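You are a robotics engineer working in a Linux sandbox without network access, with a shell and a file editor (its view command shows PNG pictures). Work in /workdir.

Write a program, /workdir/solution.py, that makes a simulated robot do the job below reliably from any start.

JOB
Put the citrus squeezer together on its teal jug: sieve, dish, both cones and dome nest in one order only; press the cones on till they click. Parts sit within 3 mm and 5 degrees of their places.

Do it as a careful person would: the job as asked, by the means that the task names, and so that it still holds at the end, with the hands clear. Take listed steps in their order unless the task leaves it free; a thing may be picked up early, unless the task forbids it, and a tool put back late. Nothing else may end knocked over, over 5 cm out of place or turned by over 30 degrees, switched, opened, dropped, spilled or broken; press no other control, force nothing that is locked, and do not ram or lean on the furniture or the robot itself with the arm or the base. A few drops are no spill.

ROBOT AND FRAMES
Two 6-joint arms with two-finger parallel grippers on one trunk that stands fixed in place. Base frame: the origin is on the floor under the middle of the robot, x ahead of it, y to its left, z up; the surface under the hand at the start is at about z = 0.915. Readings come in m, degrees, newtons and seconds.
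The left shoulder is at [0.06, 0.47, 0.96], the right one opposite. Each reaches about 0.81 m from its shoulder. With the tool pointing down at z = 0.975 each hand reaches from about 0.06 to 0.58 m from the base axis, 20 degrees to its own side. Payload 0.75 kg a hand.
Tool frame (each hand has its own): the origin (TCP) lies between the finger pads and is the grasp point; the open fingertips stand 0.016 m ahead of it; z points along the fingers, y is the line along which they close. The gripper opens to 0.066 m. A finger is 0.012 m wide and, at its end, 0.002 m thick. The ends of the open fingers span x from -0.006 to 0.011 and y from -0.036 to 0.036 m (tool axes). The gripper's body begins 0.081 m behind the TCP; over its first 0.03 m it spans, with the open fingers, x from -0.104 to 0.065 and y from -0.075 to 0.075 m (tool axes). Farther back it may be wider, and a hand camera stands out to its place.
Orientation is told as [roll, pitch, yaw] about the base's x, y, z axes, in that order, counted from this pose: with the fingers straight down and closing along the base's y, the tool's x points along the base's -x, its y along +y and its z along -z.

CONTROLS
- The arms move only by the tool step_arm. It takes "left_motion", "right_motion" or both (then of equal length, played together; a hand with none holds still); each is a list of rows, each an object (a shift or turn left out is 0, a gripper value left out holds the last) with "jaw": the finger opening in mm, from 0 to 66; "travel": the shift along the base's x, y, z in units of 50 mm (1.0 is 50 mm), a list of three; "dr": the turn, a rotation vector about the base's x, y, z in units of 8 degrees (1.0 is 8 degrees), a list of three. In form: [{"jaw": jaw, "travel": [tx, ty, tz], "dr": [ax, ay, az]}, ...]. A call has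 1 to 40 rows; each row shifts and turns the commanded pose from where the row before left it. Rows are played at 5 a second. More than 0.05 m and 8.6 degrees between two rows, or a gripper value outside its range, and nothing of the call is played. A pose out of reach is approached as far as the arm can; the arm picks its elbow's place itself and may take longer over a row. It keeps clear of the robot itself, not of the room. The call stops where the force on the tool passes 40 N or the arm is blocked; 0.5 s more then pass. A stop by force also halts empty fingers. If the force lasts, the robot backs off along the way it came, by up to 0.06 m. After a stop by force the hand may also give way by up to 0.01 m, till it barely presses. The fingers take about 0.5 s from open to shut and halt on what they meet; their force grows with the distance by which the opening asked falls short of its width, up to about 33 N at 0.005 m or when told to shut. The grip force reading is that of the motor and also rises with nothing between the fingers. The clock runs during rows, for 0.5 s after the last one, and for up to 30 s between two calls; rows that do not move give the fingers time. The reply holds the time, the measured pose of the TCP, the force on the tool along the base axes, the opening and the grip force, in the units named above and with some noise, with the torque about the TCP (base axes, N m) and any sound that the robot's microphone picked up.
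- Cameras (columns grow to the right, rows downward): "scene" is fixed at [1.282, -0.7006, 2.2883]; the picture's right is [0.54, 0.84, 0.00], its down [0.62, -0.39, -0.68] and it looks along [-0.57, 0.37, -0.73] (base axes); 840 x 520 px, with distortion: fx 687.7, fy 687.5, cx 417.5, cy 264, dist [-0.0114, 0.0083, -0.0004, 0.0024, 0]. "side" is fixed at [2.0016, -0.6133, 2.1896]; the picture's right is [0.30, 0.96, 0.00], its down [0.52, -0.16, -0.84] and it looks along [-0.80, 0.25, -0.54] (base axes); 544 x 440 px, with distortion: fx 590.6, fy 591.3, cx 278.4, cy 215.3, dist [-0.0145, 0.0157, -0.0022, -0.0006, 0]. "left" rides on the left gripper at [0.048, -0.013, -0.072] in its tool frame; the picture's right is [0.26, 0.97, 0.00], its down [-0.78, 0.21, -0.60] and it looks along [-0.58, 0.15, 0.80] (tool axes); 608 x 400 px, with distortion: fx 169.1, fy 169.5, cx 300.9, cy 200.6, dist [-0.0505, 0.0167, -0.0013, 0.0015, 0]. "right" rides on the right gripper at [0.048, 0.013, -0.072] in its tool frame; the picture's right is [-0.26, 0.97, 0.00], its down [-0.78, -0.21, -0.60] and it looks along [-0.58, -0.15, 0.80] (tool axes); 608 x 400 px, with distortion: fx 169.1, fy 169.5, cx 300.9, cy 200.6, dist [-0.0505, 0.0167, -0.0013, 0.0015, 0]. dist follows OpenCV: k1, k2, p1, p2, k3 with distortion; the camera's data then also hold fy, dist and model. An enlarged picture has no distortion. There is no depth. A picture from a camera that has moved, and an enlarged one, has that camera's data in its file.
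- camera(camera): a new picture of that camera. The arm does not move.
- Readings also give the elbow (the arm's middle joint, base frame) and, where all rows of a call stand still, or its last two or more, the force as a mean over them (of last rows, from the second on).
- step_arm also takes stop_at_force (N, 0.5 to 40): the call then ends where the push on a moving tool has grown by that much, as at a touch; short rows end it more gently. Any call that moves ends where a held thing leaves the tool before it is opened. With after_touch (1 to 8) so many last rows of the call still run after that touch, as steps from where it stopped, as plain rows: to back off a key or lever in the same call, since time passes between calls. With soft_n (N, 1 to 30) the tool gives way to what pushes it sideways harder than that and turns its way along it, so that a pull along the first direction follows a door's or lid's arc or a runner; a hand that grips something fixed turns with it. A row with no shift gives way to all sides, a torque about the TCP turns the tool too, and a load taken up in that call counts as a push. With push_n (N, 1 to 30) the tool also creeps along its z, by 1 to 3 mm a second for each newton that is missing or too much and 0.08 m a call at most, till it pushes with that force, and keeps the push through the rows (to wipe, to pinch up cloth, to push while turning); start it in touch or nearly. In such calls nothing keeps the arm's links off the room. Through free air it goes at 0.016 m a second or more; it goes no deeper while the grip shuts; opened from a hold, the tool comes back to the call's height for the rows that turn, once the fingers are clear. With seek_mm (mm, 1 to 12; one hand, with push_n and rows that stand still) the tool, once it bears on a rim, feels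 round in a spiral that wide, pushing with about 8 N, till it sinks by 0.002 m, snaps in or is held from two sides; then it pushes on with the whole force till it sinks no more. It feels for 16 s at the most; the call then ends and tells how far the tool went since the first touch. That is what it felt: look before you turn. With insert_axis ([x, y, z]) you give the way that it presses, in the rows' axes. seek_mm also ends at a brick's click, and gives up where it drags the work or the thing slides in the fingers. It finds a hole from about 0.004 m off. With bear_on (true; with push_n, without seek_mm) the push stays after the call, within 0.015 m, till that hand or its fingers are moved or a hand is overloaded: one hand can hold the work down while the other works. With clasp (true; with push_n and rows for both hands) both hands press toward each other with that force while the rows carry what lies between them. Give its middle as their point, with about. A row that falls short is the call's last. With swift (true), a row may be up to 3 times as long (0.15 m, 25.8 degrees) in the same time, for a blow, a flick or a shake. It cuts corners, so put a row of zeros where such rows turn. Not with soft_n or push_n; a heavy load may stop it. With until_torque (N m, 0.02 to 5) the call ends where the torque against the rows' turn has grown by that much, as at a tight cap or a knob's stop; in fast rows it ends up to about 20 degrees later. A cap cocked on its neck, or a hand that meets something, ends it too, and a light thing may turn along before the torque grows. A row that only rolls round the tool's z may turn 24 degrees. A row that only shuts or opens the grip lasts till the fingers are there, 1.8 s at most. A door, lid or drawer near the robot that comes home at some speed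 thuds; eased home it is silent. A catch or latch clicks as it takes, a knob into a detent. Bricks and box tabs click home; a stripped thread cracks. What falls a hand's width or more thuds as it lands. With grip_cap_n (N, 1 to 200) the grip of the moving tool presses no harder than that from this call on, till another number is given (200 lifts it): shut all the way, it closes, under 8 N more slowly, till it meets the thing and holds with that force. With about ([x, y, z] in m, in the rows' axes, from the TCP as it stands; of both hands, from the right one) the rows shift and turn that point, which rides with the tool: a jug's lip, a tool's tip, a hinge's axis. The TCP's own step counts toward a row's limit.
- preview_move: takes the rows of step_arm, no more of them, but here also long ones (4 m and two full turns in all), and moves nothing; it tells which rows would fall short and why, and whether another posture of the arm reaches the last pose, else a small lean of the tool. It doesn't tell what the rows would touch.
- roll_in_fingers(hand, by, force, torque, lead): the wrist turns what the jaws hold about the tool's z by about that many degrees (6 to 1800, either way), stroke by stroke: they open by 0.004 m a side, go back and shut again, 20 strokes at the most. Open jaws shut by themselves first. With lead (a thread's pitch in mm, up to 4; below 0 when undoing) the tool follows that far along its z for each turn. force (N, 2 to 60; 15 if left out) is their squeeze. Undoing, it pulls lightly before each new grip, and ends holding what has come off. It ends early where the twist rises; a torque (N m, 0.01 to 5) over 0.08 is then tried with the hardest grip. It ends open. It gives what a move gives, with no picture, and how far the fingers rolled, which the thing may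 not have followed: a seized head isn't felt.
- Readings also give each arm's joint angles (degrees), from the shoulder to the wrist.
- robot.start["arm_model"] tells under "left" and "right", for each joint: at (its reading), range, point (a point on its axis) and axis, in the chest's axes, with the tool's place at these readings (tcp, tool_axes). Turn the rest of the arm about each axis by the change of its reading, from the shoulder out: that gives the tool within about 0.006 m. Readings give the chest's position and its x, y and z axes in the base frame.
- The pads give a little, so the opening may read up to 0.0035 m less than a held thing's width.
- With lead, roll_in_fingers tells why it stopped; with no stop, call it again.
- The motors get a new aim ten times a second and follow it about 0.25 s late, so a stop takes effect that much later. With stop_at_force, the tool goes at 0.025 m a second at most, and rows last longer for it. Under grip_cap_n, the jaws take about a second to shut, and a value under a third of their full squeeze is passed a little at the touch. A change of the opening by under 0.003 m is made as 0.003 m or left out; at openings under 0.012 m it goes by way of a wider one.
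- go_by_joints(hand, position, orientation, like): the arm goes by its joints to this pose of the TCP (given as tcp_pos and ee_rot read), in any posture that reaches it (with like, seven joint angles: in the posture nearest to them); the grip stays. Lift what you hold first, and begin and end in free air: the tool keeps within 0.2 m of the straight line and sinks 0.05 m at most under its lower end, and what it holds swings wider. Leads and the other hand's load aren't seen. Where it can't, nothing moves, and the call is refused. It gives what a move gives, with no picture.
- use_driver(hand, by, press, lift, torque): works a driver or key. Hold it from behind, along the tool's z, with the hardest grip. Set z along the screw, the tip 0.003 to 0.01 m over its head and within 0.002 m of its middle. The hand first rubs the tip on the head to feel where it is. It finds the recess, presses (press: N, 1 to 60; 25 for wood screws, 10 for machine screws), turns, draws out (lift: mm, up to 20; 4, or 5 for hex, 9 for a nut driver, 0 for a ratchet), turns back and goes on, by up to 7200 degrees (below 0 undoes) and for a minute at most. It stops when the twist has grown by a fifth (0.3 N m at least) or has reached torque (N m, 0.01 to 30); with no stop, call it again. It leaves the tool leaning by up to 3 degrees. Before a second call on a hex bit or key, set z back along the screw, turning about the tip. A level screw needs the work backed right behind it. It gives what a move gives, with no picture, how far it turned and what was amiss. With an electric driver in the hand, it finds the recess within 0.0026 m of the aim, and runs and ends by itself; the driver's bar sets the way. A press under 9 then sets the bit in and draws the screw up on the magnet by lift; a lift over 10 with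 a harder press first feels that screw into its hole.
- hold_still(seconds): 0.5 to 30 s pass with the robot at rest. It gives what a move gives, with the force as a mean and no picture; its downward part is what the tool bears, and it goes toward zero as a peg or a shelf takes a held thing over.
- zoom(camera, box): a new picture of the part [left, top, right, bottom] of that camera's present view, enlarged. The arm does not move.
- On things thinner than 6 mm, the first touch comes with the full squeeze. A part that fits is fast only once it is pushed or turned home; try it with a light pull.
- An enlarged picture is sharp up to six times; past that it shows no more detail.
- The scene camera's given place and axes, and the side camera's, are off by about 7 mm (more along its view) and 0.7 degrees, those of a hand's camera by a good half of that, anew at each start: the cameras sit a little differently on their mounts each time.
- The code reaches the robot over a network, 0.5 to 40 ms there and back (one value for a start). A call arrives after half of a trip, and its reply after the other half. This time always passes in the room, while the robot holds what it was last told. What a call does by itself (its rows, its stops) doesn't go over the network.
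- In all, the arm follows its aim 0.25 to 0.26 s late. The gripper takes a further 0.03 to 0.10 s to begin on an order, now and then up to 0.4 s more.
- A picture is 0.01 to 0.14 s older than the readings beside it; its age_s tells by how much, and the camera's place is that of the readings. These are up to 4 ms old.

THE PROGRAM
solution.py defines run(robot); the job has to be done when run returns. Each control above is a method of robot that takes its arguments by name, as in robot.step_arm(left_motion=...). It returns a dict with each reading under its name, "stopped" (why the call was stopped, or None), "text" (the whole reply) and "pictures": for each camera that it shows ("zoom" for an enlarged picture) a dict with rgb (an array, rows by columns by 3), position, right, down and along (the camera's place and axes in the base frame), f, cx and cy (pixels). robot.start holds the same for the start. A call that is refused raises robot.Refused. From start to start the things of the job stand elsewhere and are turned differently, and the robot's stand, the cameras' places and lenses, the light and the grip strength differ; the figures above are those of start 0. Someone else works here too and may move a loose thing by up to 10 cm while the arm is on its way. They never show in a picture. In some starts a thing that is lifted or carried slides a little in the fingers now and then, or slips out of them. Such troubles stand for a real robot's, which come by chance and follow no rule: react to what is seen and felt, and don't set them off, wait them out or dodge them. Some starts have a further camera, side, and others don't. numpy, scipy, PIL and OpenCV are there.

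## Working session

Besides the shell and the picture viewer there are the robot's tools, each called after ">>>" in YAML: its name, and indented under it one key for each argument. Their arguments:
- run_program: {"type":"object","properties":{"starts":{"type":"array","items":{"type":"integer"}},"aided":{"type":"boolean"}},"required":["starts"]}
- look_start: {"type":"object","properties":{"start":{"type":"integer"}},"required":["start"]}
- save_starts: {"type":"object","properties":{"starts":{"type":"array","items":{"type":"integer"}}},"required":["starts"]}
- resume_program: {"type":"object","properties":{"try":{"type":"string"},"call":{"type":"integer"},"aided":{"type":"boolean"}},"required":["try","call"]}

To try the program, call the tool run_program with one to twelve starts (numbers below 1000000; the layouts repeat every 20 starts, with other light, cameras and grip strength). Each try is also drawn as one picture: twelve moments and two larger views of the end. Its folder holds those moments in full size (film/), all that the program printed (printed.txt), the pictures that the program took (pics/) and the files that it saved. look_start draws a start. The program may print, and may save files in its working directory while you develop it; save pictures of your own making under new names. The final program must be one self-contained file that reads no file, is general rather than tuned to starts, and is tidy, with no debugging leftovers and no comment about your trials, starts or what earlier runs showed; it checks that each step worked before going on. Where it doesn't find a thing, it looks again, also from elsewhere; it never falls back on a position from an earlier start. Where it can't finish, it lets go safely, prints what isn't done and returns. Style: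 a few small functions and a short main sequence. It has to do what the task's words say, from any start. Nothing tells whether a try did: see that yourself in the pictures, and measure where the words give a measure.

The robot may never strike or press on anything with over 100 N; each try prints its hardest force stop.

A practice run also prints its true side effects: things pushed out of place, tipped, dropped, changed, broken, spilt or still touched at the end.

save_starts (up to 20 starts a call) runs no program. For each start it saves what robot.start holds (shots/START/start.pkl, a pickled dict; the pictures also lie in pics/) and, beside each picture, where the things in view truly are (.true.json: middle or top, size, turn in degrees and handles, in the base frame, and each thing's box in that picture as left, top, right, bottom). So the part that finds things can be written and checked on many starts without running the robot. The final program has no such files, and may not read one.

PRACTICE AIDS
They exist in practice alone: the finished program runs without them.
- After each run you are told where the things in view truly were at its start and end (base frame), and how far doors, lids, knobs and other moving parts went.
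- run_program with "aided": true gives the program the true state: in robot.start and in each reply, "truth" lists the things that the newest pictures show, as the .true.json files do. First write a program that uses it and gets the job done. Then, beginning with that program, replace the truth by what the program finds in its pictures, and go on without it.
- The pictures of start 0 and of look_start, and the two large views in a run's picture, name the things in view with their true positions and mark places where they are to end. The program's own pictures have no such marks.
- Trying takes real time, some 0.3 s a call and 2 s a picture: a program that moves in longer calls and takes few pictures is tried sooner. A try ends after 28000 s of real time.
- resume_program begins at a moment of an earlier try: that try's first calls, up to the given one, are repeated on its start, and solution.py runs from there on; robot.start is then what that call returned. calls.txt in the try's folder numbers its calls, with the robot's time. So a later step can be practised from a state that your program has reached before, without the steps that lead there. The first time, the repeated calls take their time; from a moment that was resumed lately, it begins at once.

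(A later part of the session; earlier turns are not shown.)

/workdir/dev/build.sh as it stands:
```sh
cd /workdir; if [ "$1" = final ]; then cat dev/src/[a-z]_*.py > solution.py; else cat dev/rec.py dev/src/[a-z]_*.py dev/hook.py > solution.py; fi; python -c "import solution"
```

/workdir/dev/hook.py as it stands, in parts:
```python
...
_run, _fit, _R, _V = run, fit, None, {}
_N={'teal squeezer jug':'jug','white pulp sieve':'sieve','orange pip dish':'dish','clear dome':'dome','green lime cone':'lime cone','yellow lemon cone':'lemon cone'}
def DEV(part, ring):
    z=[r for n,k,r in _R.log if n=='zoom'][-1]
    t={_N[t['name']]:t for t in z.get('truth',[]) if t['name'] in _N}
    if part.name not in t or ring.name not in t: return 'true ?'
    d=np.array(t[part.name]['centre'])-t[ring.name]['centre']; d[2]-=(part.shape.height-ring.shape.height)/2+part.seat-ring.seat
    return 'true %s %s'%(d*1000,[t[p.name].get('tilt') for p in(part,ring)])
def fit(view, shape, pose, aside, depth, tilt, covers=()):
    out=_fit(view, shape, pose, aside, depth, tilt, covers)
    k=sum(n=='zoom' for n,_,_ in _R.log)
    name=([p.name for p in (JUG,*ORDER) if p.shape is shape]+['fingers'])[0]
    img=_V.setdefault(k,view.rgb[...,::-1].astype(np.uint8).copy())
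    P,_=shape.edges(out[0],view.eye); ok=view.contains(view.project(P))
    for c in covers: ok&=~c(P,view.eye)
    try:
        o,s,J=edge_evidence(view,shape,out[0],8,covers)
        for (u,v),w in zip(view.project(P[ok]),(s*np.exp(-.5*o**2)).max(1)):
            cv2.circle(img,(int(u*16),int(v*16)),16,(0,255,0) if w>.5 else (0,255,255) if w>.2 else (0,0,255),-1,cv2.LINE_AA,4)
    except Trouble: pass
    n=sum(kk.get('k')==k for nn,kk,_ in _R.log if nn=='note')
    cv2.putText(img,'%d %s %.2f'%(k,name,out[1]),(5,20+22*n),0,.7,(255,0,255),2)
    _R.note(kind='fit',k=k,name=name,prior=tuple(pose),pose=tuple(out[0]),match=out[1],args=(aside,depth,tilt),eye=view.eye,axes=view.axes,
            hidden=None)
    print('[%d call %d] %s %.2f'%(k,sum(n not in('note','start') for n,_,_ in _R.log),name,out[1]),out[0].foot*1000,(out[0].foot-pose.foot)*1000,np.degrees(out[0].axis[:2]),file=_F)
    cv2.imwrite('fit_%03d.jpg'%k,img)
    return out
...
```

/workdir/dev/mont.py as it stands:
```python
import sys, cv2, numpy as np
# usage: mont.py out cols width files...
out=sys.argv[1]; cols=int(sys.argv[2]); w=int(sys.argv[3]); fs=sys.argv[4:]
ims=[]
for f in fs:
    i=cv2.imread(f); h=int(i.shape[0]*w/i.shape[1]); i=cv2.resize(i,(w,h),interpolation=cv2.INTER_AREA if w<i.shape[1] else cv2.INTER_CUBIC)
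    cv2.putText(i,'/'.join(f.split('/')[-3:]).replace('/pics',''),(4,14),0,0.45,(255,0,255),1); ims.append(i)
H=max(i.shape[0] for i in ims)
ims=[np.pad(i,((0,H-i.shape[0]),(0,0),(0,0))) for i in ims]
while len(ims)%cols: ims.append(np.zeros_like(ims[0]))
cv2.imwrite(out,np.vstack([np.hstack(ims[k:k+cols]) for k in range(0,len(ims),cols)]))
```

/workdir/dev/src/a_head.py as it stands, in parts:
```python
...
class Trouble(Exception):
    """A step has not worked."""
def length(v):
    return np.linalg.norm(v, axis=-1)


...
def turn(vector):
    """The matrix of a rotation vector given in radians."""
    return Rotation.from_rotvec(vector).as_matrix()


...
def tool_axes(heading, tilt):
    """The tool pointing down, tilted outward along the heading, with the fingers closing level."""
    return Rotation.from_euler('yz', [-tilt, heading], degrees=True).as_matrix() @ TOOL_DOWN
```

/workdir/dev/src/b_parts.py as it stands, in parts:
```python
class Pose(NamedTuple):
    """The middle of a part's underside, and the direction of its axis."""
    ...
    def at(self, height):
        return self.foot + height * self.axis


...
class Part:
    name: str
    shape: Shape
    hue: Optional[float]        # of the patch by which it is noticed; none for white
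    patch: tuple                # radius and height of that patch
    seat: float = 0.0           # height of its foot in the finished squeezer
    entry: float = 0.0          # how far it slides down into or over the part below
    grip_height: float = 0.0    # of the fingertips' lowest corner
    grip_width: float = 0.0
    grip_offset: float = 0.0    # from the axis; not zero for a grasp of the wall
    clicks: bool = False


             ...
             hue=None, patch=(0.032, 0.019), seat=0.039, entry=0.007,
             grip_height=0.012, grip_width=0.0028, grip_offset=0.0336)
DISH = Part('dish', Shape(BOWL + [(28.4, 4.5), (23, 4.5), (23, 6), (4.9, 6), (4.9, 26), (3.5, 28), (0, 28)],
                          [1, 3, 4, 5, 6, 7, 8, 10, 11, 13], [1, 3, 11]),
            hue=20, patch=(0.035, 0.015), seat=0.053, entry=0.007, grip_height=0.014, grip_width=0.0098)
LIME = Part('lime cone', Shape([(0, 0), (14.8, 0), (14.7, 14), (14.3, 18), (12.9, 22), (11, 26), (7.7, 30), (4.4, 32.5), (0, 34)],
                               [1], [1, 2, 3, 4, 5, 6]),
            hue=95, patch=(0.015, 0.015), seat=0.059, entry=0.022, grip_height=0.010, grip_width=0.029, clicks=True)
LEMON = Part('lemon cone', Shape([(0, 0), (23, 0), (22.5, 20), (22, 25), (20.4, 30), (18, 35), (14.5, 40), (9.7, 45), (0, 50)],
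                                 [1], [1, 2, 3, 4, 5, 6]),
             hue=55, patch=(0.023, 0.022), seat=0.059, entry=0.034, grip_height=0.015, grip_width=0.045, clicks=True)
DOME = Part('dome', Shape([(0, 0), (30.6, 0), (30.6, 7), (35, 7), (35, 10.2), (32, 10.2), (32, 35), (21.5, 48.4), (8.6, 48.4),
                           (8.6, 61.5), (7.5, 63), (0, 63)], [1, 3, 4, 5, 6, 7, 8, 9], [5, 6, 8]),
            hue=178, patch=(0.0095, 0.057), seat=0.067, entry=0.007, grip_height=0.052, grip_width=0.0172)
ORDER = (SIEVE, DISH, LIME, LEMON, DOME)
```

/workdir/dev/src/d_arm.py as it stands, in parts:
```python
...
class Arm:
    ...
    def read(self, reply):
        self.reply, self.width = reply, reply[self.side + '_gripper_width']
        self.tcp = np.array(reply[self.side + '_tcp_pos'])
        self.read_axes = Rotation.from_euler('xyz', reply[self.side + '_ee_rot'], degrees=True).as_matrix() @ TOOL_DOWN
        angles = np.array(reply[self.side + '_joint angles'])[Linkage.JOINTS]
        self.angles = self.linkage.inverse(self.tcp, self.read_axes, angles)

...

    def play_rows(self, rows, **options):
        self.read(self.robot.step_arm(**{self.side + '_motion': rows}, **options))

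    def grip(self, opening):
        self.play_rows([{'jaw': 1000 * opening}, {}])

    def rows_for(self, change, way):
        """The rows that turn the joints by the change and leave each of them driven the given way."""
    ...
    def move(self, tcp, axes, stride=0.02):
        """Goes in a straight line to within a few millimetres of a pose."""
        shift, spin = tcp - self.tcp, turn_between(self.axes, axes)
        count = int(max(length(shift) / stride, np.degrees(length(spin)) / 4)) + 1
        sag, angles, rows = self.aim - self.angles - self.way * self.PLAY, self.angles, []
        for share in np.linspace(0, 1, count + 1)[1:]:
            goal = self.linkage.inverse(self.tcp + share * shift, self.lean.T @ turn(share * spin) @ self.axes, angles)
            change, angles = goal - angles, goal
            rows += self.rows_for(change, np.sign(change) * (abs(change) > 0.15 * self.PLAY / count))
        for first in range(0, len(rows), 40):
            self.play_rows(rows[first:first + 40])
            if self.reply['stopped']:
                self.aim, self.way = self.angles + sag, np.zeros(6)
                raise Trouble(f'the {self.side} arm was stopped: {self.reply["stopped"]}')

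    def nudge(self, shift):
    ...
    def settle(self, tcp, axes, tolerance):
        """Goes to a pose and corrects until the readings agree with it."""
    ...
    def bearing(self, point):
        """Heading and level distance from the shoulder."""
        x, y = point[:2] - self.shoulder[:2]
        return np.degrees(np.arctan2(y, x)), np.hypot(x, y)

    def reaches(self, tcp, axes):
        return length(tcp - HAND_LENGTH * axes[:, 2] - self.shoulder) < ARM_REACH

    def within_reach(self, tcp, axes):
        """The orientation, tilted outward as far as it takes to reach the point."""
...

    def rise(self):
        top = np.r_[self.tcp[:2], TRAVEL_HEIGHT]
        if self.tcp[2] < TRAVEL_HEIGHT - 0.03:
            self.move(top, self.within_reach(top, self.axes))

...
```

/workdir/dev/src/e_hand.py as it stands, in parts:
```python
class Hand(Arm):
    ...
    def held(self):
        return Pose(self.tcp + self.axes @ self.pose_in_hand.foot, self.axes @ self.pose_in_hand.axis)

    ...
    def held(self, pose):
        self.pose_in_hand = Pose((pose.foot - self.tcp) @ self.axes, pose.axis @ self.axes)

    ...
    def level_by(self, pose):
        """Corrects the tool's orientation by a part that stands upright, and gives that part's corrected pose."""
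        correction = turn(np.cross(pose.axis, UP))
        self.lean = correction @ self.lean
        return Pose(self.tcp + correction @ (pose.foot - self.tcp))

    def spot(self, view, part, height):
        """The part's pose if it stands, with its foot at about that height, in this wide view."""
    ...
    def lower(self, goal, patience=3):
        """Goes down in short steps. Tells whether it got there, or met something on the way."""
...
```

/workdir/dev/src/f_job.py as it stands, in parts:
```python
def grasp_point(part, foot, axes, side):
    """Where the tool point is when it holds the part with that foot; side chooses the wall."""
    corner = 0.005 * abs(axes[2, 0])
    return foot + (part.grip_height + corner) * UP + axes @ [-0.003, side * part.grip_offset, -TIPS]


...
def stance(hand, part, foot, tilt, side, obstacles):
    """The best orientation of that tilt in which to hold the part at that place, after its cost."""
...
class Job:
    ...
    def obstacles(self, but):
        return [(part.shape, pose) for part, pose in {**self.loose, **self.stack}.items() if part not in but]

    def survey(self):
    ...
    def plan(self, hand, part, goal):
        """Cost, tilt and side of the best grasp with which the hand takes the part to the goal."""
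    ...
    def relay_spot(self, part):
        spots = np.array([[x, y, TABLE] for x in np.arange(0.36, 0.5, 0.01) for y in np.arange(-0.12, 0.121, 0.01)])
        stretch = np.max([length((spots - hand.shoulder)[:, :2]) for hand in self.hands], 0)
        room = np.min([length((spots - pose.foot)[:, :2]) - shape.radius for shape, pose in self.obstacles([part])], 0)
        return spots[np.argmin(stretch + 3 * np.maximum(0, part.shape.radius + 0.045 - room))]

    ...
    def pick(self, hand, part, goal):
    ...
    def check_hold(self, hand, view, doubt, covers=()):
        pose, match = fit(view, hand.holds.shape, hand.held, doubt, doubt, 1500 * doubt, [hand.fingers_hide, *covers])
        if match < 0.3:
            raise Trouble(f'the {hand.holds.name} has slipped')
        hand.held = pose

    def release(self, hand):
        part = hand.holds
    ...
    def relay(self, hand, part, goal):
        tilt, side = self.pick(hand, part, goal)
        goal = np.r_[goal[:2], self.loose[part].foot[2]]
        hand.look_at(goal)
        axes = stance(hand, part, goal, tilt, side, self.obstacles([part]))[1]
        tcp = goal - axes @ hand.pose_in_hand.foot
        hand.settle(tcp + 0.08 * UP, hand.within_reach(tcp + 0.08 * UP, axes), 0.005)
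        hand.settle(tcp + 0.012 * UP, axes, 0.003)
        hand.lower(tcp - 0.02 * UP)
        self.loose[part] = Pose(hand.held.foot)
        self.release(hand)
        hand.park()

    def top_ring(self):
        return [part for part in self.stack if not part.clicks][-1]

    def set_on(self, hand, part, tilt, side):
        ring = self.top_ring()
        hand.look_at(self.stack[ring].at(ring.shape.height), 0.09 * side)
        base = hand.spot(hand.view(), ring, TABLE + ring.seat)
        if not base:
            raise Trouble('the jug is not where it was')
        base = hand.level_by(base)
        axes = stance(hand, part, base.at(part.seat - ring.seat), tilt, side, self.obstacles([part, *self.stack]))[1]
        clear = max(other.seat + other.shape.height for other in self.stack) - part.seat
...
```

>>> resume_program:
  try: "013_start12"
  call: 169
  aided: true

```text
start 12: the program ran to its end; ended at 174 s after 14 calls; force stops 0; side effects: sq dish is still touched; picture: runs/016_start12/film.png
truly, at the start (base frame, m): teal squeezer jug middle [0.332, 0.098, 0.938], turned 108.0 degrees; white pulp sieve middle [0.495, -0.152, 0.925], turned 83.0 degrees; orange pip dish middle [0.441, -0.003, 0.929], turned 52.0 degrees; clear dome middle [0.494, 0.211, 0.946], turned -100.0 degrees; green lime cone middle [0.415, -0.148, 0.932], turned -147.0 degrees; yellow lemon cone middle [0.424, 0.313, 0.94], turned 77.0 degrees; lemon middle [0.671, -0.019, 0.98], turned -48.0 degrees; lemon middle [0.678, -0.077, 0.955], turned -73.0 degrees; lemon bowl middle [0.682, -0.076, 0.957], turned -77.0 degrees; lemon middle [0.695, -0.13, 0.978], turned -80.0 degrees
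truly, at the end (base frame, m): teal squeezer jug middle [0.334, 0.103, 0.938], turned 107.0 degrees; white pulp sieve middle [0.335, 0.104, 0.964], turned 123.0 degrees; orange pip dish middle [0.335, 0.104, 0.982], turned 49.0 degrees; clear dome middle [0.494, 0.211, 0.946], turned -100.0 degrees; green lime cone middle [0.335, 0.104, 0.991], turned -130.0 degrees; yellow lemon cone middle [0.424, 0.313, 0.94], turned 77.0 degrees; juicer bowl middle [0.666, 0.173, 0.938], turned -100.0 degrees; juicer reamer middle [0.667, 0.173, 0.978], turned -100.0 degrees; lemon middle [0.671, -0.019, 0.98], turned -48.0 degrees; lemon middle [0.678, -0.077, 0.955], turned -73.0 degrees; lemon bowl middle [0.682, -0.076, 0.957], turned -77.0 degrees; shot glass middle [0.66, 0.471, 0.953], turned -70.0 degrees; lemon middle [0.695, -0.13, 0.978], turned -80.0 degrees; shot glass middle [0.665, 0.4, 0.953], turned -70.0 degrees
161.8 [0.3302, 0.0934, 1.0024] [1.3, -32.6, 64.0] [4.4, 7.4, 6.3] 0.0284 [([0.333, 0.098, 0.982], 0), ([0.334, 0.098, 0.992], 0)] []
163.9 [0.3305, 0.0941, 1.0024] [1.3, -33.7, 63.9] [6.3, 10.9, 14.6] 0.0284 [([0.334, 0.099, 0.982], 0), ([0.334, 0.099, 0.992], 0)] []
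166.1 [0.3309, 0.0945, 1.0021] [1.3, -35.0, 63.9] [5.5, 7.7, 18.4] 0.0284 [([0.334, 0.099, 0.982], 0), ([0.334, 0.1, 0.992], 1)] []
168.3 [0.3316, 0.0956, 1.0005] [1.3, -36.6, 63.9] [3.5, 8.3, 22.5] 0.0284 [([0.334, 0.101, 0.982], 0), ([0.334, 0.101, 0.991], 0)] ['heard: snap']
170.5 [0.3322, 0.0974, 0.9963] [1.2, -37.9, 64.1] [4.8, 9.6, 29.9] 0.0284 [([0.335, 0.103, 0.982], 0), ([0.335, 0.103, 0.991], 0)] []
172.6 [0.333, 0.0993, 0.9951] [1.2, -39.2, 64.0] [3.6, 8.1, 33.2] 0.0284 [([0.335, 0.104, 0.982], 0), ([0.335, 0.105, 0.991], 0)] []
173.8 [0.3328, 0.0991, 0.9927] [1.1, -38.9, 64.1] [4.2, 7.3, 32.8] 0.0328 [([0.335, 0.104, 0.982], 0), ([0.335, 0.104, 0.991], 0)] []
```

```bash
cd /workdir/dev; python - <<'E'
s=open('src/b_parts.py').read()
s=s.replace("""    clicks: bool = False
""","""    let_go: float = 0.0         # how far above its seat the fingers have to leave it
    shoulder: float = 0.0       # height at which a cone is gripped to press it home

    @property
    def clicks(self):
        return self.shoulder > 0
""")
s=s.replace("grip_height=0.014, grip_width=0.0098","grip_height=0.009, grip_width=0.0098")
s=s.replace("entry=0.022, grip_height=0.010, grip_width=0.029, clicks=True","entry=0.022,\n            grip_height=0.004, grip_width=0.029, let_go=0.003, shoulder=0.022")
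s=s.replace("entry=0.034, grip_height=0.015, grip_width=0.045, clicks=True","entry=0.028,\n             grip_height=0.004, grip_width=0.045, let_go=0.01, shoulder=0.03")
s=s.replace("grip_height=0.052, grip_width=0.0172","grip_height=0.0505, grip_width=0.0172")
s=s.replace("grip_height=0.012, grip_width=0.0028","grip_height=0.0115, grip_width=0.0028")
open('src/b_parts.py','w').write(s)

s=open('src/d_arm.py').read()
s=s.replace('''    def play_rows(self, rows, **options):
        self.read(self.robot.step_arm(**{self.side + '_motion': rows}, **options))
''','''    def play_rows(self, rows):
        self.read(self.robot.step_arm(**{self.side + '_motion': rows}))
        if self.reply['stopped']:
            self.aim, self.way = self.angles, np.zeros(6)
            raise Trouble(self.reply['stopped'])
''')
s=s.replace("sag, angles, rows = self.aim - self.angles - self.way * self.PLAY, self.angles, []","angles, rows = self.angles, []")
s=s.replace('''            if self.reply['stopped']:
                self.aim, self.way = self.angles + sag, np.zeros(6)
                raise Trouble(f'the {self.side} arm was stopped: {self.reply["stopped"]}')
''','')
old=s[s.index("    def rise(self):"):]
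new='''    def rise(self, height=TRAVEL_HEIGHT):
        top = np.r_[self.tcp[:2], height]
        if self.tcp[2] < height - 0.015:
            self.move(top, self.within_reach(top, self.axes))

    def look_at(self, spot, aside=0.0, height=TRAVEL_HEIGHT):
        """Goes, at that height, to where the camera sees the spot past the fingers and so far to one side."""
        for tilt in range(15, 65, 3):
            axes = tool_axes(self.bearing(spot)[0], tilt)
            tcp = spot - axes @ [0.025, aside, 0]
            tcp += axes[:, 2] * (height - tcp[2]) / axes[2, 2]
            if self.reaches(tcp, axes):
                break
        self.rise(height)
        self.settle(tcp, axes, 0.015)

    def park(self):
        home = np.array([0.3, self.shoulder[1], TRAVEL_HEIGHT + 0.02])
        if length(self.tcp - home) > 0.05:
            self.rise()
            self.settle(home, tool_axes(0, 0), 0.03)


'''
s=s.replace(old,new)
open('src/d_arm.py','w').write(s)

s=open('src/e_hand.py').read()
s=s.rstrip()+'''

    def press(self):
        """Pushes straight down, harder and harder, and eases off again. Tells whether something snapped in."""
        place, axes, aim, way = self.tcp[:2], self.axes, self.aim, self.way
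        for _ in range(25):
            self.move(np.r_[place, self.tcp[2] - 0.004], axes)
            snapped = 'snap' in self.reply['text']
            DEV('press', self)
            if snapped or length(self.reply[self.side + '_contact_force']) > 36:
                break
        self.play_rows(self.rows_for(aim - self.aim - (way - self.way) * self.PLAY, way) + [{}])
        return snapped


'''
open('src/e_hand.py','w').write(s)

s=open('src/f_job.py').read()
s=s.replace('''def grasp_point(part, foot, axes, side):
    """Where the tool point is when it holds the part with that foot; side chooses the wall."""
    corner = 0.005 * abs(axes[2, 0])
    return foot + (part.grip_height + corner) * UP + axes @ [-0.003, side * part.grip_offset, -TIPS]
''','''def grasp_point(part, foot, axes, side):
    """Where the tool point is when it holds the part with that foot; side chooses the wall."""
    corner = 0.005 * abs(axes[2, 0])
    return foot + (part.grip_height + corner) * UP + axes @ [-0.003, side * part.grip_offset, -TIPS]
''')
old=s[s.index("    def set_on(self"):]
new='''    def carry_height(self, hand):
        """The height of the tool point at which what it holds passes over everything else."""
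        tallest = max(pose.at(shape.height)[2] for shape, pose in self.obstacles([hand.holds]))
        return tallest + 0.04 + length(hand.pose_in_hand.foot)

    def set_on(self, hand, part, tilt, side):
        ring = self.top_ring()
        for height in (self.carry_height(hand), TRAVEL_HEIGHT + 0.03):
            hand.look_at(self.stack[ring].at(ring.shape.height), 0.09 * side, height)
            base = hand.spot(hand.view(), ring, TABLE + ring.seat)
            if base:
                break
        else:
            raise Trouble('the jug is not where it was')
        base = hand.level_by(base)
        self.check_hold(hand, hand.view((hand.held.at(part.shape.height / 2), part.shape.radius + 0.015)), 0.004)
        axes = stance(hand, part, base.at(part.seat - ring.seat), tilt, side, self.obstacles([part, *self.stack]))[1]
        clear = max(other.seat + other.shape.height for other in self.stack) - part.seat
        gap, doubt = clear + 0.025, 0.004
        for step in range(14):
            upright = turn(np.cross(axes @ hand.pose_in_hand.axis, UP)) @ axes
            seat = base.at(part.seat - ring.seat)
            tcp = seat + gap * UP - upright @ hand.pose_in_hand.foot
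            if gap >= part.entry:
                hand.settle(tcp, hand.within_reach(tcp, upright), 0.0006 if gap < part.entry + 0.005 else 0.003)
            else:
                hand.lower(hand.tcp + seat + gap * UP - hand.held.foot)
            view = hand.view((hand.held.at(part.shape.height / 2), part.shape.radius + 0.008), (base.at(ring.shape.height / 2), 0.043))
            inner = [partial(other.shape.hides, Pose(base.at(other.seat - ring.seat))) for other in self.stack if other.clicks]
            self.check_hold(hand, view, 0.0015, [partial(ring.shape.hides, base)])
            covers = [hand.fingers_hide, *inner] + ([] if part is DOME else [partial(part.shape.hides, hand.held)])
            base, match = fit(view, ring.shape, base, doubt, doubt, 1.5, covers)
            doubt = 0.002
            miss = hand.held.foot - base.at(part.seat - ring.seat)
            aside, height = length(miss - (miss @ base.axis) * base.axis), miss @ base.axis
            DEV('place', hand, part, ring, gap, miss, match, base)
            if gap == part.let_go:
                break
            if height < part.entry - 0.0015:
                gap = part.let_go
            elif height < part.entry + 0.006 and aside < 0.0008 and gap >= part.entry:
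                gap = part.entry - 0.004
            else:
                gap = part.entry + (0.003 if height < part.entry + 0.04 else 0.02)
        if part.clicks:
            hand.grip(part.grip_width + 0.008)
            seat = base.at(part.seat - ring.seat)
            hand.settle(grasp_point(part, seat + (part.shoulder - part.grip_height) * UP, hand.axes, side), hand.axes, 0.001)
            hand.grip(0)
            if not hand.press():
                print('no click')
        self.stack = {other: Pose(base.at(other.seat - ring.seat)) for other in [*self.stack, part]}
        del self.loose[part]
        self.release(hand)

    def assemble(self, part):
        cost, hand = min(((self.plan(hand, part, self.seat(part))[0], hand) for hand in self.hands), key=lambda pair: pair[0])
        DEV('say', part.name, 'cost', cost, hand.side)
        if cost > 110:
            hand, other = sorted(self.hands, key=lambda hand: hand.bearing(self.seat(part))[1])
            if other.bearing(self.loose[part].foot)[1] < hand.bearing(self.loose[part].foot)[1]:
                hand.park()
                self.relay(other, part, self.relay_spot(part))
        for other in self.hands:
            if other is not hand:
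                other.park()
        tilt, side = self.pick(hand, part, self.seat(part))
        DEV('say', ' picked', hand.side, tilt, side, hand.width, hand.pose_in_hand.foot * 1000, np.degrees(hand.held.axis[:2]))
        self.set_on(hand, part, tilt, side)


def run(robot):
    job = Job(robot)
    try:
        job.survey()
        for part in ORDER:
            for attempt in range(3):
                try:
                    job.assemble(part)
                    break
                except Trouble as trouble:
                    print(part.name, trouble)
                    for hand in job.hands:
                        if hand.holds:
                            if hand.width > 0.001:
                                raise
                            hand.holds = None
                            hand.grip(0.03)
                            DEV('dropped', hand, part)
            else:
                raise Trouble(part.name)
    except Trouble as trouble:
        print('Not done:', trouble)
    for hand in job.hands:
        hand.park()


'''
s=s.replace(old,new)
s=s.replace("""        hand.held = pose

    def release""","""        DEV('hold', hand, pose, match)
        hand.held = pose

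    def release""")
s=s.replace("hand.look_at(goal)\n","hand.look_at(goal, 0, self.carry_height(hand))\n")
open('src/f_job.py','w').write(s)

s=open('hook.py').read()
old=s[s.index("def DEV("):s.index("def fit(")]
new='''def _truth():
    z=[r for n,k,r in _R.log if n=='zoom'][-1]
    return {_N[t['name']]:t for t in z.get('truth',[]) if t['name'] in _N}
def _calls(): return sum(n not in('note','start') for n,_,_ in _R.log)
def _true(part, ring):
    t=_truth()
    if part.name not in t or ring.name not in t: return 'true ?'
    d=np.array(t[part.name]['centre'])-t[ring.name]['centre']; d[2]-=(part.shape.height-ring.shape.height)/2+part.seat-ring.seat
    return 'true %s %s'%(d*1000,[t[p.name].get('tilt') for p in(part,ring)])
def DEV(kind,*a):
    def say(*b): print('#%d'%_calls(),*b,file=_F); _F.flush()
    if kind=='say': say(*a)
    if kind=='press':
        h=a[0]; say('  press',h.tcp*1000,h.reply[h.side+'_contact_force'],h.reply[h.side+'_ee_rot'],h.width,'SNAP' if 'snap' in h.reply['text'] else '')
    if kind=='place':
        h,part,ring,gap,miss,match,base=a
        say('  goal %.1f'%(gap*1000),'miss',miss*1000,'match %.2f'%match,'axes',np.degrees(h.held.axis[:2]),np.degrees(base.axis[:2]),_true(part,ring),h.reply[h.side+'_contact_force'])
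    if kind=='hold':
        h,pose,match=a; d=(pose.at(h.holds.grip_height)-h.held.at(h.holds.grip_height))*1000; t=np.degrees(length(pose.axis-h.held.axis))
        if length(d)>3 or t>4 or match<.45:
            say('  SLIDE',h.holds.name,d,'%.0f deg'%t,'%.2f'%match); print('#%d slide'%_calls(),h.holds.name,d,'%.0f deg'%t,'%.2f'%match)
    if kind=='dropped':
        h,part=a; z=h.tcp[2]-TABLE; _R.hold_still(seconds=2); h.rise(); h.view(); t=_truth().get(part.name,{})
        print('#%d DROPPED'%_calls(),part.name,'from %.3f'%z,h.tcp*1000,t.get('centre'),t.get('tilt'))
'''
s=s.replace(old,new)
open('hook.py','w').write(s)
E
sh build.sh
```

```text
(no output)
```

>>> run_program:
  starts: [12,13,14]
  aided: true

```text
start 12: the program ran to its end; ended at 164 s after 191 calls; force stops 1, the hardest at 40 N; side effects: sq lime is still touched; picture: runs/017_start12/film.png
truly, at the start (base frame, m): teal squeezer jug middle [0.332, 0.098, 0.938], turned 108.0 degrees; white pulp sieve middle [0.495, -0.152, 0.925], turned 83.0 degrees; orange pip dish middle [0.441, -0.003, 0.929], turned 52.0 degrees; clear dome middle [0.494, 0.211, 0.946], turned -100.0 degrees; green lime cone middle [0.415, -0.148, 0.932], turned -147.0 degrees; yellow lemon cone middle [0.424, 0.313, 0.94], turned 77.0 degrees; lemon middle [0.671, -0.019, 0.98], turned -48.0 degrees; lemon middle [0.678, -0.077, 0.955], turned -73.0 degrees; lemon bowl middle [0.682, -0.076, 0.957], turned -77.0 degrees; lemon middle [0.695, -0.13, 0.978], turned -80.0 degrees
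truly, at the end (base frame, m): teal squeezer jug middle [0.331, 0.098, 0.938], turned 108.0 degrees; white pulp sieve middle [0.331, 0.099, 0.964], turned 123.0 degrees; orange pip dish middle [0.331, 0.099, 0.982], turned 65.0 degrees; clear dome middle [0.494, 0.211, 0.946], turned -100.0 degrees; green lime cone middle [0.276, -0.469, 1.161], turned 179.0 degrees; yellow lemon cone middle [0.424, 0.313, 0.94], turned 77.0 degrees; lemon flesh middle [0.633, -0.448, 0.958], slid to 0.0 (shut 0.0, open 0.02); lemon half middle [0.633, -0.448, 0.94], turned -90.0 degrees; shot glass middle [0.66, 0.471, 0.953], turned -70.0 degrees; lemon plate middle [0.65, -0.495, 0.925], turned -90.0 degrees; shot glass middle [0.665, 0.4, 0.953], turned -70.0 degrees
truly, parts that move: lemon flesh slides from 0 (shut) to 20 (open) mm: 0 at the start, 0 to 0 on the way, 0 at the end
#138 slide lime cone [ 1.8  3.6 -4.3] 5 deg 0.62
lime cone stopped in row 1 (right hand): the force on the tool passed its limit at 40 N (the readings are from after the stop); the commanded pose is now the measured one
Not done: stopped in row 1 (right hand): the force on the tool passed its limit at 40 N (the readings are from after the stop); the commanded pose is now the measured one

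start 13: the program ran to its end; ended at 291 s after 333 calls; force stops 0; side effects: sq dome is still touched; picture: runs/017_start13/film.png
truly, at the start (base frame, m): teal squeezer jug middle [0.435, -0.048, 0.938], turned -61.0 degrees; white pulp sieve middle [0.509, -0.184, 0.925], turned -86.0 degrees; orange pip dish middle [0.451, 0.153, 0.929], turned 109.0 degrees; clear dome middle [0.311, 0.097, 0.946], turned -137.0 degrees; green lime cone middle [0.399, -0.195, 0.932], turned 158.0 degrees; yellow lemon cone middle [0.529, 0.049, 0.94], turned 178.0 degrees; lemon middle [0.671, -0.119, 0.98], turned -48.0 degrees; lemon middle [0.678, -0.177, 0.955], turned -73.0 degrees; juicer reamer middle [0.667, 0.073, 0.978], turned -100.0 degrees; lemon bowl middle [0.682, -0.176, 0.957], turned -77.0 degrees; lemon middle [0.695, -0.23, 0.978], turned -80.0 degrees; juicer bowl middle [0.666, 0.073, 0.938], turned -100.0 degrees
truly, at the end (base frame, m): teal squeezer jug middle [0.437, -0.046, 0.938], turned -59.0 degrees; white pulp sieve middle [0.437, -0.046, 0.964], turned -72.0 degrees; orange pip dish middle [0.437, -0.045, 0.982], turned 95.0 degrees; clear dome middle [0.287, -0.472, 1.126], turned 154.0 degrees; green lime cone middle [0.437, -0.045, 0.991], turned 166.0 degrees; yellow lemon cone middle [0.437, -0.045, 0.999], turned 172.0 degrees; lemon flesh middle [0.633, -0.548, 0.958], slid to 0.0 (shut 0.0, open 0.02); lemon half middle [0.633, -0.548, 0.94], turned -90.0 degrees; measuring cup middle [0.661, 0.578, 0.958], turned 68.0 degrees; shot glass middle [0.66, 0.371, 0.953], turned -70.0 degrees; lemon plate middle [0.65, -0.595, 0.925], turned -90.0 degrees
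truly, parts that move: lemon flesh slides from 0 (shut) to 20 (open) mm: 0 at the start, 0 to 0 on the way, 0 at the end
#200 slide lemon cone [ 0.7 -0.6 -0.2] 4 deg 0.67
dome the jug is not where it was
Not done: the jug is not where it was

start 14: the program ran to its end; ended at 221 s after 252 calls; force stops 0; side effects: sq dome is still touched; picture: runs/017_start14/film.png
truly, at the start (base frame, m): teal squeezer jug middle [0.377, 0.247, 0.938], turned 18.0 degrees; white pulp sieve middle [0.473, -0.002, 0.925], turned -133.0 degrees; orange pip dish middle [0.512, 0.256, 0.929], turned -137.0 degrees; clear dome middle [0.338, 0.125, 0.946], turned -138.0 degrees; green lime cone middle [0.386, -0.058, 0.932], turned 176.0 degrees; yellow lemon cone middle [0.396, -0.125, 0.94], turned 164.0 degrees; lemon flesh middle [0.633, -0.448, 0.958], slid to 0.0 (shut 0.0, open 0.02); lemon half middle [0.633, -0.448, 0.94], turned -90.0 degrees; juicer reamer middle [0.667, 0.173, 0.978], turned -100.0 degrees; shot glass middle [0.665, 0.4, 0.953], turned -70.0 degrees; juicer bowl middle [0.666, 0.173, 0.938], turned -100.0 degrees; lemon plate middle [0.65, -0.495, 0.925], turned -90.0 degrees; shot glass middle [0.66, 0.471, 0.953], turned -70.0 degrees
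truly, at the end (base frame, m): teal squeezer jug middle [0.378, 0.245, 0.938], turned 18.0 degrees; white pulp sieve middle [0.379, 0.245, 0.964], turned -119.0 degrees; orange pip dish middle [0.379, 0.245, 0.982], turned -102.0 degrees; clear dome middle [0.29, 0.471, 1.122], turned -101.0 degrees; green lime cone middle [0.379, 0.245, 0.991], turned -156.0 degrees; yellow lemon cone middle [0.379, 0.245, 0.999], turned 166.0 degrees; lemon flesh middle [0.633, -0.448, 0.958], slid to 0.0 (shut 0.0, open 0.02); lemon half middle [0.633, -0.448, 0.94], turned -90.0 degrees; shot glass middle [0.66, 0.471, 0.953], turned -70.0 degrees; shot glass middle [0.665, 0.4, 0.953], turned -70.0 degrees; lemon plate middle [0.65, -0.495, 0.925], turned -90.0 degrees
truly, parts that move: lemon flesh slides from 0 (shut) to 20 (open) mm: 0 at the start, 0 to 0 on the way, 0 at the end
no click
lemon cone lost sight of the lemon cone
dome the jug is not where it was
Not done: the jug is not where it was
```

```bash
cd /workdir; grep '^#' runs/017_start12/fits.txt | sed -n '/lime cone cost/,$p' | cut -c1-150; echo; grep '^#' runs/017_start13/fits.txt | sed -n '/lime cone cost/,$p'| cut -c1-150; echo;  grep '^#' runs/017_start14/fits.txt | sed -n '/lime cone cost/,$p'| cut -c1-150
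```

```text
#112 lime cone cost 47.31282537151482 right
#133  picked right 30 1 0.0286 [ 5.5  0.1 21.2] [0.4 2.4]
#138   SLIDE lime cone [ 1.8  3.6 -4.3] 5 deg 0.62
#142   goal 47.0 miss [-0.5 -1.4 43.9] match 0.78 axes [0.2 1.7] [0.1 0.2] true [-3. -7. 49.] [5, 0] [-1.5, -1.8, -6.7]
#147   goal 25.0 miss [-0.4  0.9 25. ] match 0.73 axes [-0.2 -1.1] [-0.1  0.2] true [-3. -6. 29.] [8, 0] [4.7, 9.8, 4.3]
#156   goal 25.0 miss [-0.2  0.4 21.8] match 0.74 axes [-0.1 -0.9] [0.1 0.1] true [-3. -6. 26.] [8, 0] [4.6, 8.0, 3.9]
#159   goal 18.0 miss [-0.4 -0.4 18. ] match 0.73 axes [-0.2 -0.3] [0.1 0.1] true [-3. -7. 23.] [8, 0] [5.3, 6.9, 3.8]
#165   goal 3.0 miss [ 0.1  0.6 16.8] match 0.70 axes [-0.5 -1.3] [0. 0.] true [-4. -6. 21.] [9, 0] [2.4, 4.7, 4.6]
#171   press [ 327.6   93.2 1014.8] [5.2, 10.1, 10.1] [0.5, -42.0, 64.3] 0.026 
#172   press [ 327.6   93.1 1014.8] [4.5, 9.7, 9.0] [0.5, -42.5, 64.3] 0.0258 
#173   press [ 327.3   92.1 1015.2] [-6.1, -9.2, 3.3] [0.5, -41.9, 64.3] 0.0258 
#174   press [ 327.5   92.3 1014.9] [1.0, 2.7, 15.7] [0.5, -42.0, 64.3] 0.0258 
#175   press [ 328.1   93.  1014.7] [0.1, -1.1, 17.7] [0.8, -42.2, 64.5] 0.0258 
#176   press [ 327.9   92.7 1014.6] [2.3, 2.1, 17.9] [0.4, -42.1, 64.4] 0.0258 
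#177   press [ 328.    92.6 1014.6] [2.8, 6.1, 20.5] [0.6, -42.1, 64.2] 0.0258 
#178   press [ 327.9   92.5 1014.6] [1.0, 0.6, 18.6] [0.6, -42.0, 64.4] 0.0258 
#179   press [ 328.    92.2 1014.5] [4.6, 7.1, 24.7] [0.6, -42.0, 64.4] 0.0258 
#180   press [ 328.1   92.5 1014.4] [2.9, 2.9, 23.4] [0.6, -42.2, 64.3] 0.0258 
#181   press [ 327.7   92.2 1014.4] [-0.6, -5.0, 19.8] [0.4, -42.0, 64.3] 0.0258 
#182   press [ 327.7   92.1 1014.3] [4.4, 4.8, 27.1] [0.5, -41.9, 64.1] 0.0258 
#183   press [ 327.6   92.2 1014.3] [3.2, 1.9, 28.9] [0.6, -42.0, 64.0] 0.0258 
#184   press [ 327.6   92.4 1014.2] [2.3, 0.7, 30.9] [0.7, -42.1, 64.0] 0.0258 
#185   press [ 327.2   92.4 1014. ] [-1.7, -9.7, 24.6] [0.7, -42.0, 64.3] 0.0258 
#186   press [ 326.9   92.3 1013.9] [-3.6, -15.5, 23.2] [0.4, -41.8, 64.6] 0.0258 
#187   press [ 327.1   92.7 1013.7] [2.7, 1.5, 35.1] [0.6, -41.9, 64.4] 0.026 
#188   press [ 327.4   93.4 1012.1] [2.3, 1.3, 33.5] [0.9, -42.2, 64.1] 0.0264 

#114 lime cone cost 41.65598463640615 right
#134  picked right 20 1 0.0292 [ 5.  -0.3 21.3] [0.6 0.9]
#142   goal 47.0 miss [-1.6 -2.4 46.3] match 0.80 axes [-0.2  0.5] [-0.1 -0.2] true [-2. -2. 47.] [1, 0] [-4.8, -6.7, -6.9]
#146   goal 25.0 miss [ 0.4 -0.1 25. ] match 0.80 axes [-0.1 -0.4] [-0.1 -0.3] true [ 0.  0. 26.] [1, 0] [0.6, 0.8, -0.9]
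#152   goal 18.0 miss [ 0.  -0.2 17.9] match 0.77 axes [-0.4  0.1] [-0.1 -0.3] true [-1.  0. 19.] [1, 0] [6.4, 7.1, 4.6]
#160   goal 3.0 miss [0.4 0.2 2.5] match 0.78 axes [-0.4 -1.1] [-0.2 -0.3] true [0. 0. 4.] [2, 0] [7.3, 8.1, 4.8]
#165   press [ 435.3  -47.4 1025.4] [7.0, 8.1, 13.8] [-1.5, -25.8, 49.1] 0.0 
#166   press [ 434.9  -47.4 1025. ] [3.9, 6.5, 17.9] [-1.4, -25.7, 49.1] 0.0 
#167   press [ 434.7  -47.9 1024.7] [-5.7, -6.2, 10.1] [-1.5, -25.6, 49.1] 0.0 
#168   press [ 434.9  -47.8 1024.8] [-3.7, -2.5, 16.0] [-1.5, -25.6, 49.1] 0.0 
#169   press [ 435.2  -47.5 1023.6] [-4.2, -4.8, 16.7] [-1.3, -25.6, 49.2] 0.0 SNAP
#172 lemon cone cost 60.77480213514568 left
#195  picked left 30 1 0.0439 [ 5.6 -0.3 21.1] [-0.8  1.7]
#200   SLIDE lemon cone [ 0.7 -0.6 -0.2] 4 deg 0.67
#202   goal 59.0 miss [ 0.7 -2.3 57.8] match 0.77 axes [-7.6 10. ] [-0.1  0.6] true [-2.  1. 57.] [11, 0] [-14.1, 17.7, -9.1]
#204   goal 31.0 miss [ 2.3 -2.9 32. ] match 0.78 axes [-5.   7.1] [-0.2  0.9] true [ 0. -1. 32.] [7, 0] [-14.7, 17.0, -8.3]
#213   goal 31.0 miss [ 2.3 -2.3 30.2] match 0.79 axes [-4.9  6.4] [-0.2  0.8] true [ 0.  0. 30.] [7, 0] [6.2, -6.4, 1.8]
#221   goal 31.0 miss [ 1.9 -2.9 31.2] match 0.78 axes [-4.7  6.6] [-0.2  0.9] true [ 0. -1. 31.] [7, 0] [-5.3, 6.2, -4.3]
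#230   goal 31.0 miss [ 1.7 -1.2 31.9] match 0.77 axes [-4.6  6.1] [-0.2  0.8] true [ 0.  1. 32.] [7, 0] [-9.4, 14.0, -7.7]
#239   goal 31.0 miss [ 2.  -1.7 28.8] match 0.78 axes [-4.5  6. ] [-0.1  0.8] true [ 0.  0. 29.] [7, 0] [-5.4, 8.4, -5.0]
#248   goal 31.0 miss [ 1.7 -2.3 34.2] match 0.78 axes [-4.8  6.6] [-0.2  0.8] true [ 0.  0. 34.] [7, 0] [5.9, -7.7, 4.6]
#250   goal 31.0 miss [ 2.7 -3.5 31.7] match 0.79 axes [-2.6  6.9] [-0.2  0.9] true [ 0. -1. 33.] [7, 0] [7.8, -11.1, 5.9]
#256   goal 31.0 miss [ 1.2 -2.  32.5] match 0.78 axes [-3.3  4.8] [-0.1  0.7] true [-2.  0. 34.] [7, 0] [-8.0, 10.3, -7.6]
#265   goal 31.0 miss [ 0.4 -1.3 33.7] match 0.78 axes [-5.5  4.5] [-0.1  0.7] true [-2.  0. 34.] [7, 0] [-7.8, 10.0, -6.9]
#268   goal 31.0 miss [ 1.8 -2.3 31.6] match 0.78 axes [-6.   5.1] [-0.1  0.8] true [-1. -1. 32.] [8, 0] [8.0, -10.9, 6.0]
#270   goal 31.0 miss [ 2.1 -1.8 31.2] match 0.78 axes [-6.1  5.1] [-0.1  0.8] true [-1.  0. 31.] [7, 0] [-7.3, 8.3, -5.2]
#279   goal 31.0 miss [ 3.2 -1.7 32.6] match 0.78 axes [-6.4  5.4] [-0.2  0.8] true [ 0.  0. 33.] [8, 0] [9.7, -11.3, 5.9]
#288   goal 31.0 miss [ 1.1 -2.2 27.6] match 0.78 axes [-4.6  6. ] [-0.2  0.8] true [-1.  0. 28.] [7, 0] [-6.2, 6.6, -5.5]
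#292   press [ 436.7  -37.5 1022. ] [12.9, -17.5, 7.3] [-3.2, -30.9, -51.6] 0.0367 
#293   press [ 436.6  -37.3 1021.9] [-13.6, 17.6, -0.7] [-3.4, -30.6, -51.3] 0.0367 
#294   press [ 438.   -38.1 1021.9] [-0.2, -1.3, 10.2] [-3.9, -31.0, -51.0] 0.0367 
#295   press [ 437.8  -37.9 1021.7] [3.2, -4.6, 13.6] [-3.6, -30.9, -51.2] 0.0367 
#296   press [ 436.9  -37.6 1021.4] [7.3, -9.0, 15.2] [-3.0, -30.7, -51.4] 0.0367 
#297   press [ 437.1  -37.2 1021.3] [10.4, -12.1, 20.8] [-3.6, -30.7, -51.4] 0.0367 
#298   press [ 437.1  -37.  1020.7] [-3.4, 4.7, 12.7] [-3.4, -30.7, -51.5] 0.0367 SNAP
#301 dome cost 42.24563188462702 right
#326  picked right 25 1 0.0173 [25.7 -0.3 64.6] [-0.1 -0.1]

#103 lime cone cost 38.09270791201046 left
#122  picked left 20 1 0.0288 [ 4.4  0.6 20. ] [-1.4  0.1]
#129   goal 47.0 miss [-0.1 -0.2 48.8] match 0.75 axes [0.  0.6] [0.3 0.1] true [ 0.  0. 49.] [2, 0] [9.2, -7.3, 3.9]
#134   goal 25.0 miss [ 0.8 -0.1 23.9] match 0.76 axes [-0.9 -0.6] [0.2 0.1] true [ 0.  0. 25.] [2, 0] [5.2, -3.6, 3.0]
#138   goal 18.0 miss [ 0.5 -0.  18.6] match 0.75 axes [-1.1 -0.4] [0.2 0.2] true [ 0.  0. 19.] [2, 0] [5.6, -3.5, 3.7]
#147   goal 3.0 miss [ 0.3 -0.3  3.7] match 0.75 axes [-2.3  1.4] [0.1 0.1] true [0. 0. 4.] [1, 0] [3.8, -2.6, 2.9]
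#152   press [ 376.9  248.2 1022.5] [1.2, -0.1, 16.2] [-1.1, -21.3, -34.6] 0.0 
#153   press [ 376.3  248.8 1022.4] [-4.7, 4.7, 18.6] [-1.1, -21.1, -34.5] 0.0 
#154   press [ 376.4  248.6 1022.3] [-9.2, 8.3, 17.7] [-1.0, -21.1, -34.6] 0.0 
#155   press [ 376.7  248.4 1022.3] [-10.3, 9.1, 22.5] [-1.2, -21.1, -34.6] 0.0 
#156   press [ 376.8  248.4 1022.2] [-6.6, 6.4, 29.4] [-1.3, -21.1, -34.5] 0.0 
#157   press [ 377.   248.1 1022.2] [-8.5, 8.3, 32.7] [-0.8, -21.2, -34.8] 0.0 
#158   press [ 377.2  248.  1022.1] [-7.1, 5.3, 38.0] [-1.1, -21.2, -34.7] 0.0 
#161 lemon cone cost 78.21320151011827 left
#170 lemon cone cost 78.31156705965587 left
#193  picked left 15 1 0.0446 [ 4.1  0.4 19.6] [-3.7  1.7]
#200   goal 59.0 miss [-1.4  0.5 57.8] match 0.71 axes [ 1.  -0.6] [ 0.6 -0.2] true [ 0.  0. 57.] [5, 0] [-2.8, 1.1, 0.2]
#203   goal 31.0 miss [-0.1  0.  31.6] match 0.71 axes [ 0.3 -0.5] [ 0.4 -0.2] true [ 1.  0. 31.] [4, 0] [-2.4, 3.2, -6.4]
#209   goal 24.0 miss [ 0.3 -0.3 23.4] match 0.68 axes [-0.3 -0. ] [ 0.3 -0.1] true [ 2. -1. 23.] [3, 0] [5.3, -4.6, 2.5]
#217   goal 10.0 miss [ 0.2 -0.3  9.9] match 0.72 axes [-1.2  0.5] [ 0.3 -0.1] true [1. 0. 9.] [3, 0] [5.1, -4.1, 3.5]
#222   press [ 381.2  245.2 1020.8] [5.3, -4.8, 11.0] [-0.5, -11.8, -35.3] 0.0367 
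#223   press [ 381.2  245.2 1020.8] [-0.1, 1.3, 11.4] [-0.5, -11.8, -35.3] 0.0367 
#224   press [ 381.4  245.1 1020.6] [0.0, 0.3, 19.0] [-0.5, -11.9, -35.3] 0.0367 
#225   press [ 381.3  245.1 1020.5] [4.4, -1.8, 22.0] [-0.5, -11.9, -35.3] 0.0367 
#226   press [ 381.1  245.5 1019.4] [2.8, 1.0, 24.1] [-0.4, -11.7, -35.3] 0.0367 SNAP
#229 dome cost 39.46828830617996 left
#245  picked left 20 1 0.0162 [21.   0.7 64.6] [ 0.6 -0.2]
```

```bash
cd /workdir; grep 'lime' runs/017_start12/fits.txt | tail -12 | cut -c1-110; grep 'lemon' runs/017_start13/fits.txt | sed -n 4,14p | cut -c1-110;  grep 'lemon' runs/017_start14/fits.txt | cut -c1-110
```

```text
[42 call 116] lime cone 0.87 [ 413.7 -145.   913.7] [-0.3  3.  -1.3] [ 0.1 -0. ]
[43 call 120] lime cone 0.74 [ 414.4 -147.5  917. ] [ 0.7 -2.5  3.2] [ 0.1 -0.1]
[44 call 123] lime cone 0.68 [ 415.7 -147.9  915. ] [ 1.3 -0.4 -1.9] [-1.2  0.3]
[45 call 128] lime cone 0.66 [ 415.7 -147.8  915.2] [-0.1  0.1  0.2] [-1.   0.6]
[46 call 133] lime cone 0.60 [ 417.6 -149.1  943.2] [-0.   0.1  0.2] [0.4 2.4]
[49 call 138] lime cone 0.62 [ 406.9   60.4 1029.7] [ 1.6  3.4 -4.3] [1.4 0.9]
#138   SLIDE lime cone [ 1.8  3.6 -4.3] 5 deg 0.62
[50 call 142] lime cone 0.69 [ 329.    97.4 1018.4] [ 0.3 -0.   0. ] [0.2 1.7]
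[51 call 147] lime cone 0.67 [329.9  99.7 999.2] [0.2 0.  0.1] [-0.2 -1.1]
[52 call 156] lime cone 0.67 [330.1  98.9 996.1] [-0.1 -0.3 -0.1] [-0.1 -0.9]
[53 call 159] lime cone 0.64 [330.   98.1 992.5] [-0.1 -0.  -0. ] [-0.2 -0.3]
[54 call 165] lime cone 0.61 [331.   99.3 991. ] [ 0.1 -0.1 -0.1] [-0.5 -1.3]
[55 call 177] lemon cone 0.76 [532.6  44.8 917.5] [ 2.6 -1.2  2.5] [-1.9  1.6]
[56 call 181] lemon cone 0.69 [533.5  50.5 914.4] [ 0.9  5.7 -3.1] [-1.4  1.3]
[57 call 187] lemon cone 0.73 [533.2  51.4 915.4] [-0.3  0.9  0.9] [-0.8  1.7]
[58 call 190] lemon cone 0.71 [533.5  53.5 915.9] [0.3 2.1 0.5] [-1.1  1.7]
[59 call 195] lemon cone 0.82 [532.5  52.5 945.2] [-0.2 -0.2  1.4] [-0.8  1.7]
[62 call 200] lemon cone 0.67 [ 355.5  -86.9 1055.7] [ 0.9 -0.8 -0.2] [-6.7 10.7]
#200   SLIDE lemon cone [ 0.7 -0.6 -0.2] 4 deg 0.67
[63 call 202] lemon cone 0.71 [ 441.7  -45.1 1032.1] [-0.1 -0.1 -0.5] [-7.6 10. ]
[64 call 204] lemon cone 0.67 [ 443.4  -45.6 1006.9] [0.4 0.3 0.3] [-5.   7.1]
[65 call 213] lemon cone 0.69 [ 443.2  -44.8 1004.8] [-0.3  0.2 -0.3] [-4.9  6.4]
[66 call 221] lemon cone 0.68 [ 442.8  -45.5 1006.1] [-0.2  0.1  0.1] [-4.7  6.6]
[6 call 7] lemon cone 0.19 [627.  183.4 916.4] [-21.    1.4   1.4] [0.1 0.7]
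[7 call 8] lemon cone 0.23 [ 572.5 -433.7  926.4] [  8.5 -11.7  11.4] [ 0.1 -0.1]
[8 call 9] lemon cone 0.45 [ 589.9 -500.1  919.6] [-14.1  11.9   4.6] [2.8 0.9]
[13 call 15] lemon cone 0.17 [632.  166.6 914.5] [-16.   -5.4  -0.5] [-0.2  0.5]
[14 call 16] lemon cone 0.80 [ 397.7 -125.8  913.3] [ 1.7 -9.8 -1.7] [-0.4  1.9]
#161 lemon cone cost 78.21320151011827 left
[57 call 165] lemon cone 0.86 [ 399.7 -125.7  910.8] [ 5.7 -5.7 -4.2] [-0.3  0.1]
[58 call 168] lemon cone 0.72 [ 397.9 -121.7  911.7] [-1.8  4.   1. ] [-0.6  0.6]
[59 call 170] lemon cone 0.12 [ 399.3 -120.   911.5] [ 1.4  1.7 -0.3] [-0.9  0.3]
#170 lemon cone cost 78.31156705965587 left
[61 call 174] lemon cone 0.78 [381.9 -36.2 911.5] [ 1.9 -2.2 -3.5] [-1.9  0.7]
[62 call 178] lemon cone 0.80 [381.  -34.7 913.9] [-0.9  1.5  2.4] [-2.4  1.3]
[63 call 180] lemon cone 0.82 [380.9 -34.5 913.4] [-0.1  0.2 -0.5] [-2.8  1.7]
[64 call 183] lemon cone 0.74 [380.9 -34.9 913.5] [-0.1 -0.3  0.1] [-3.2  2. ]
[65 call 193] lemon cone 0.67 [379.2 -34.  941.4] [0.1 0.4 0.6] [-3.7  1.7]
[68 call 198] lemon cone 0.71 [ 333.7  167.6 1058.9] [ 0.1  1.1 -0. ] [-5.3  2.6]
[69 call 200] lemon cone 0.72 [ 378.9  246.  1031.1] [-0.5 -0.8 -0.2] [ 1.  -0.6]
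[70 call 203] lemon cone 0.73 [ 380.4  245.4 1004.6] [-0.1 -0.  -0.2] [ 0.3 -0.5]
[71 call 209] lemon cone 0.75 [380.9 245.1 996.5] [0.2 0.1 0.1] [-0.3 -0. ]
[72 call 217] lemon cone 0.74 [381.  245.1 983. ] [ 0.  -0.1  0.2] [-1.2  0.5]
```

```bash
cd /workdir; python dev/mont.py /tmp/m.png 3 600 runs/017_start12/fit_0{45,46,49,52}.jpg runs/017_start13/fit_0{59,62}.jpg runs/017_start14/fit_0{64,65}.jpg $(ls runs/017_start14/pics/*_zoom.png | tail -1)
```

```text
(no output)
```

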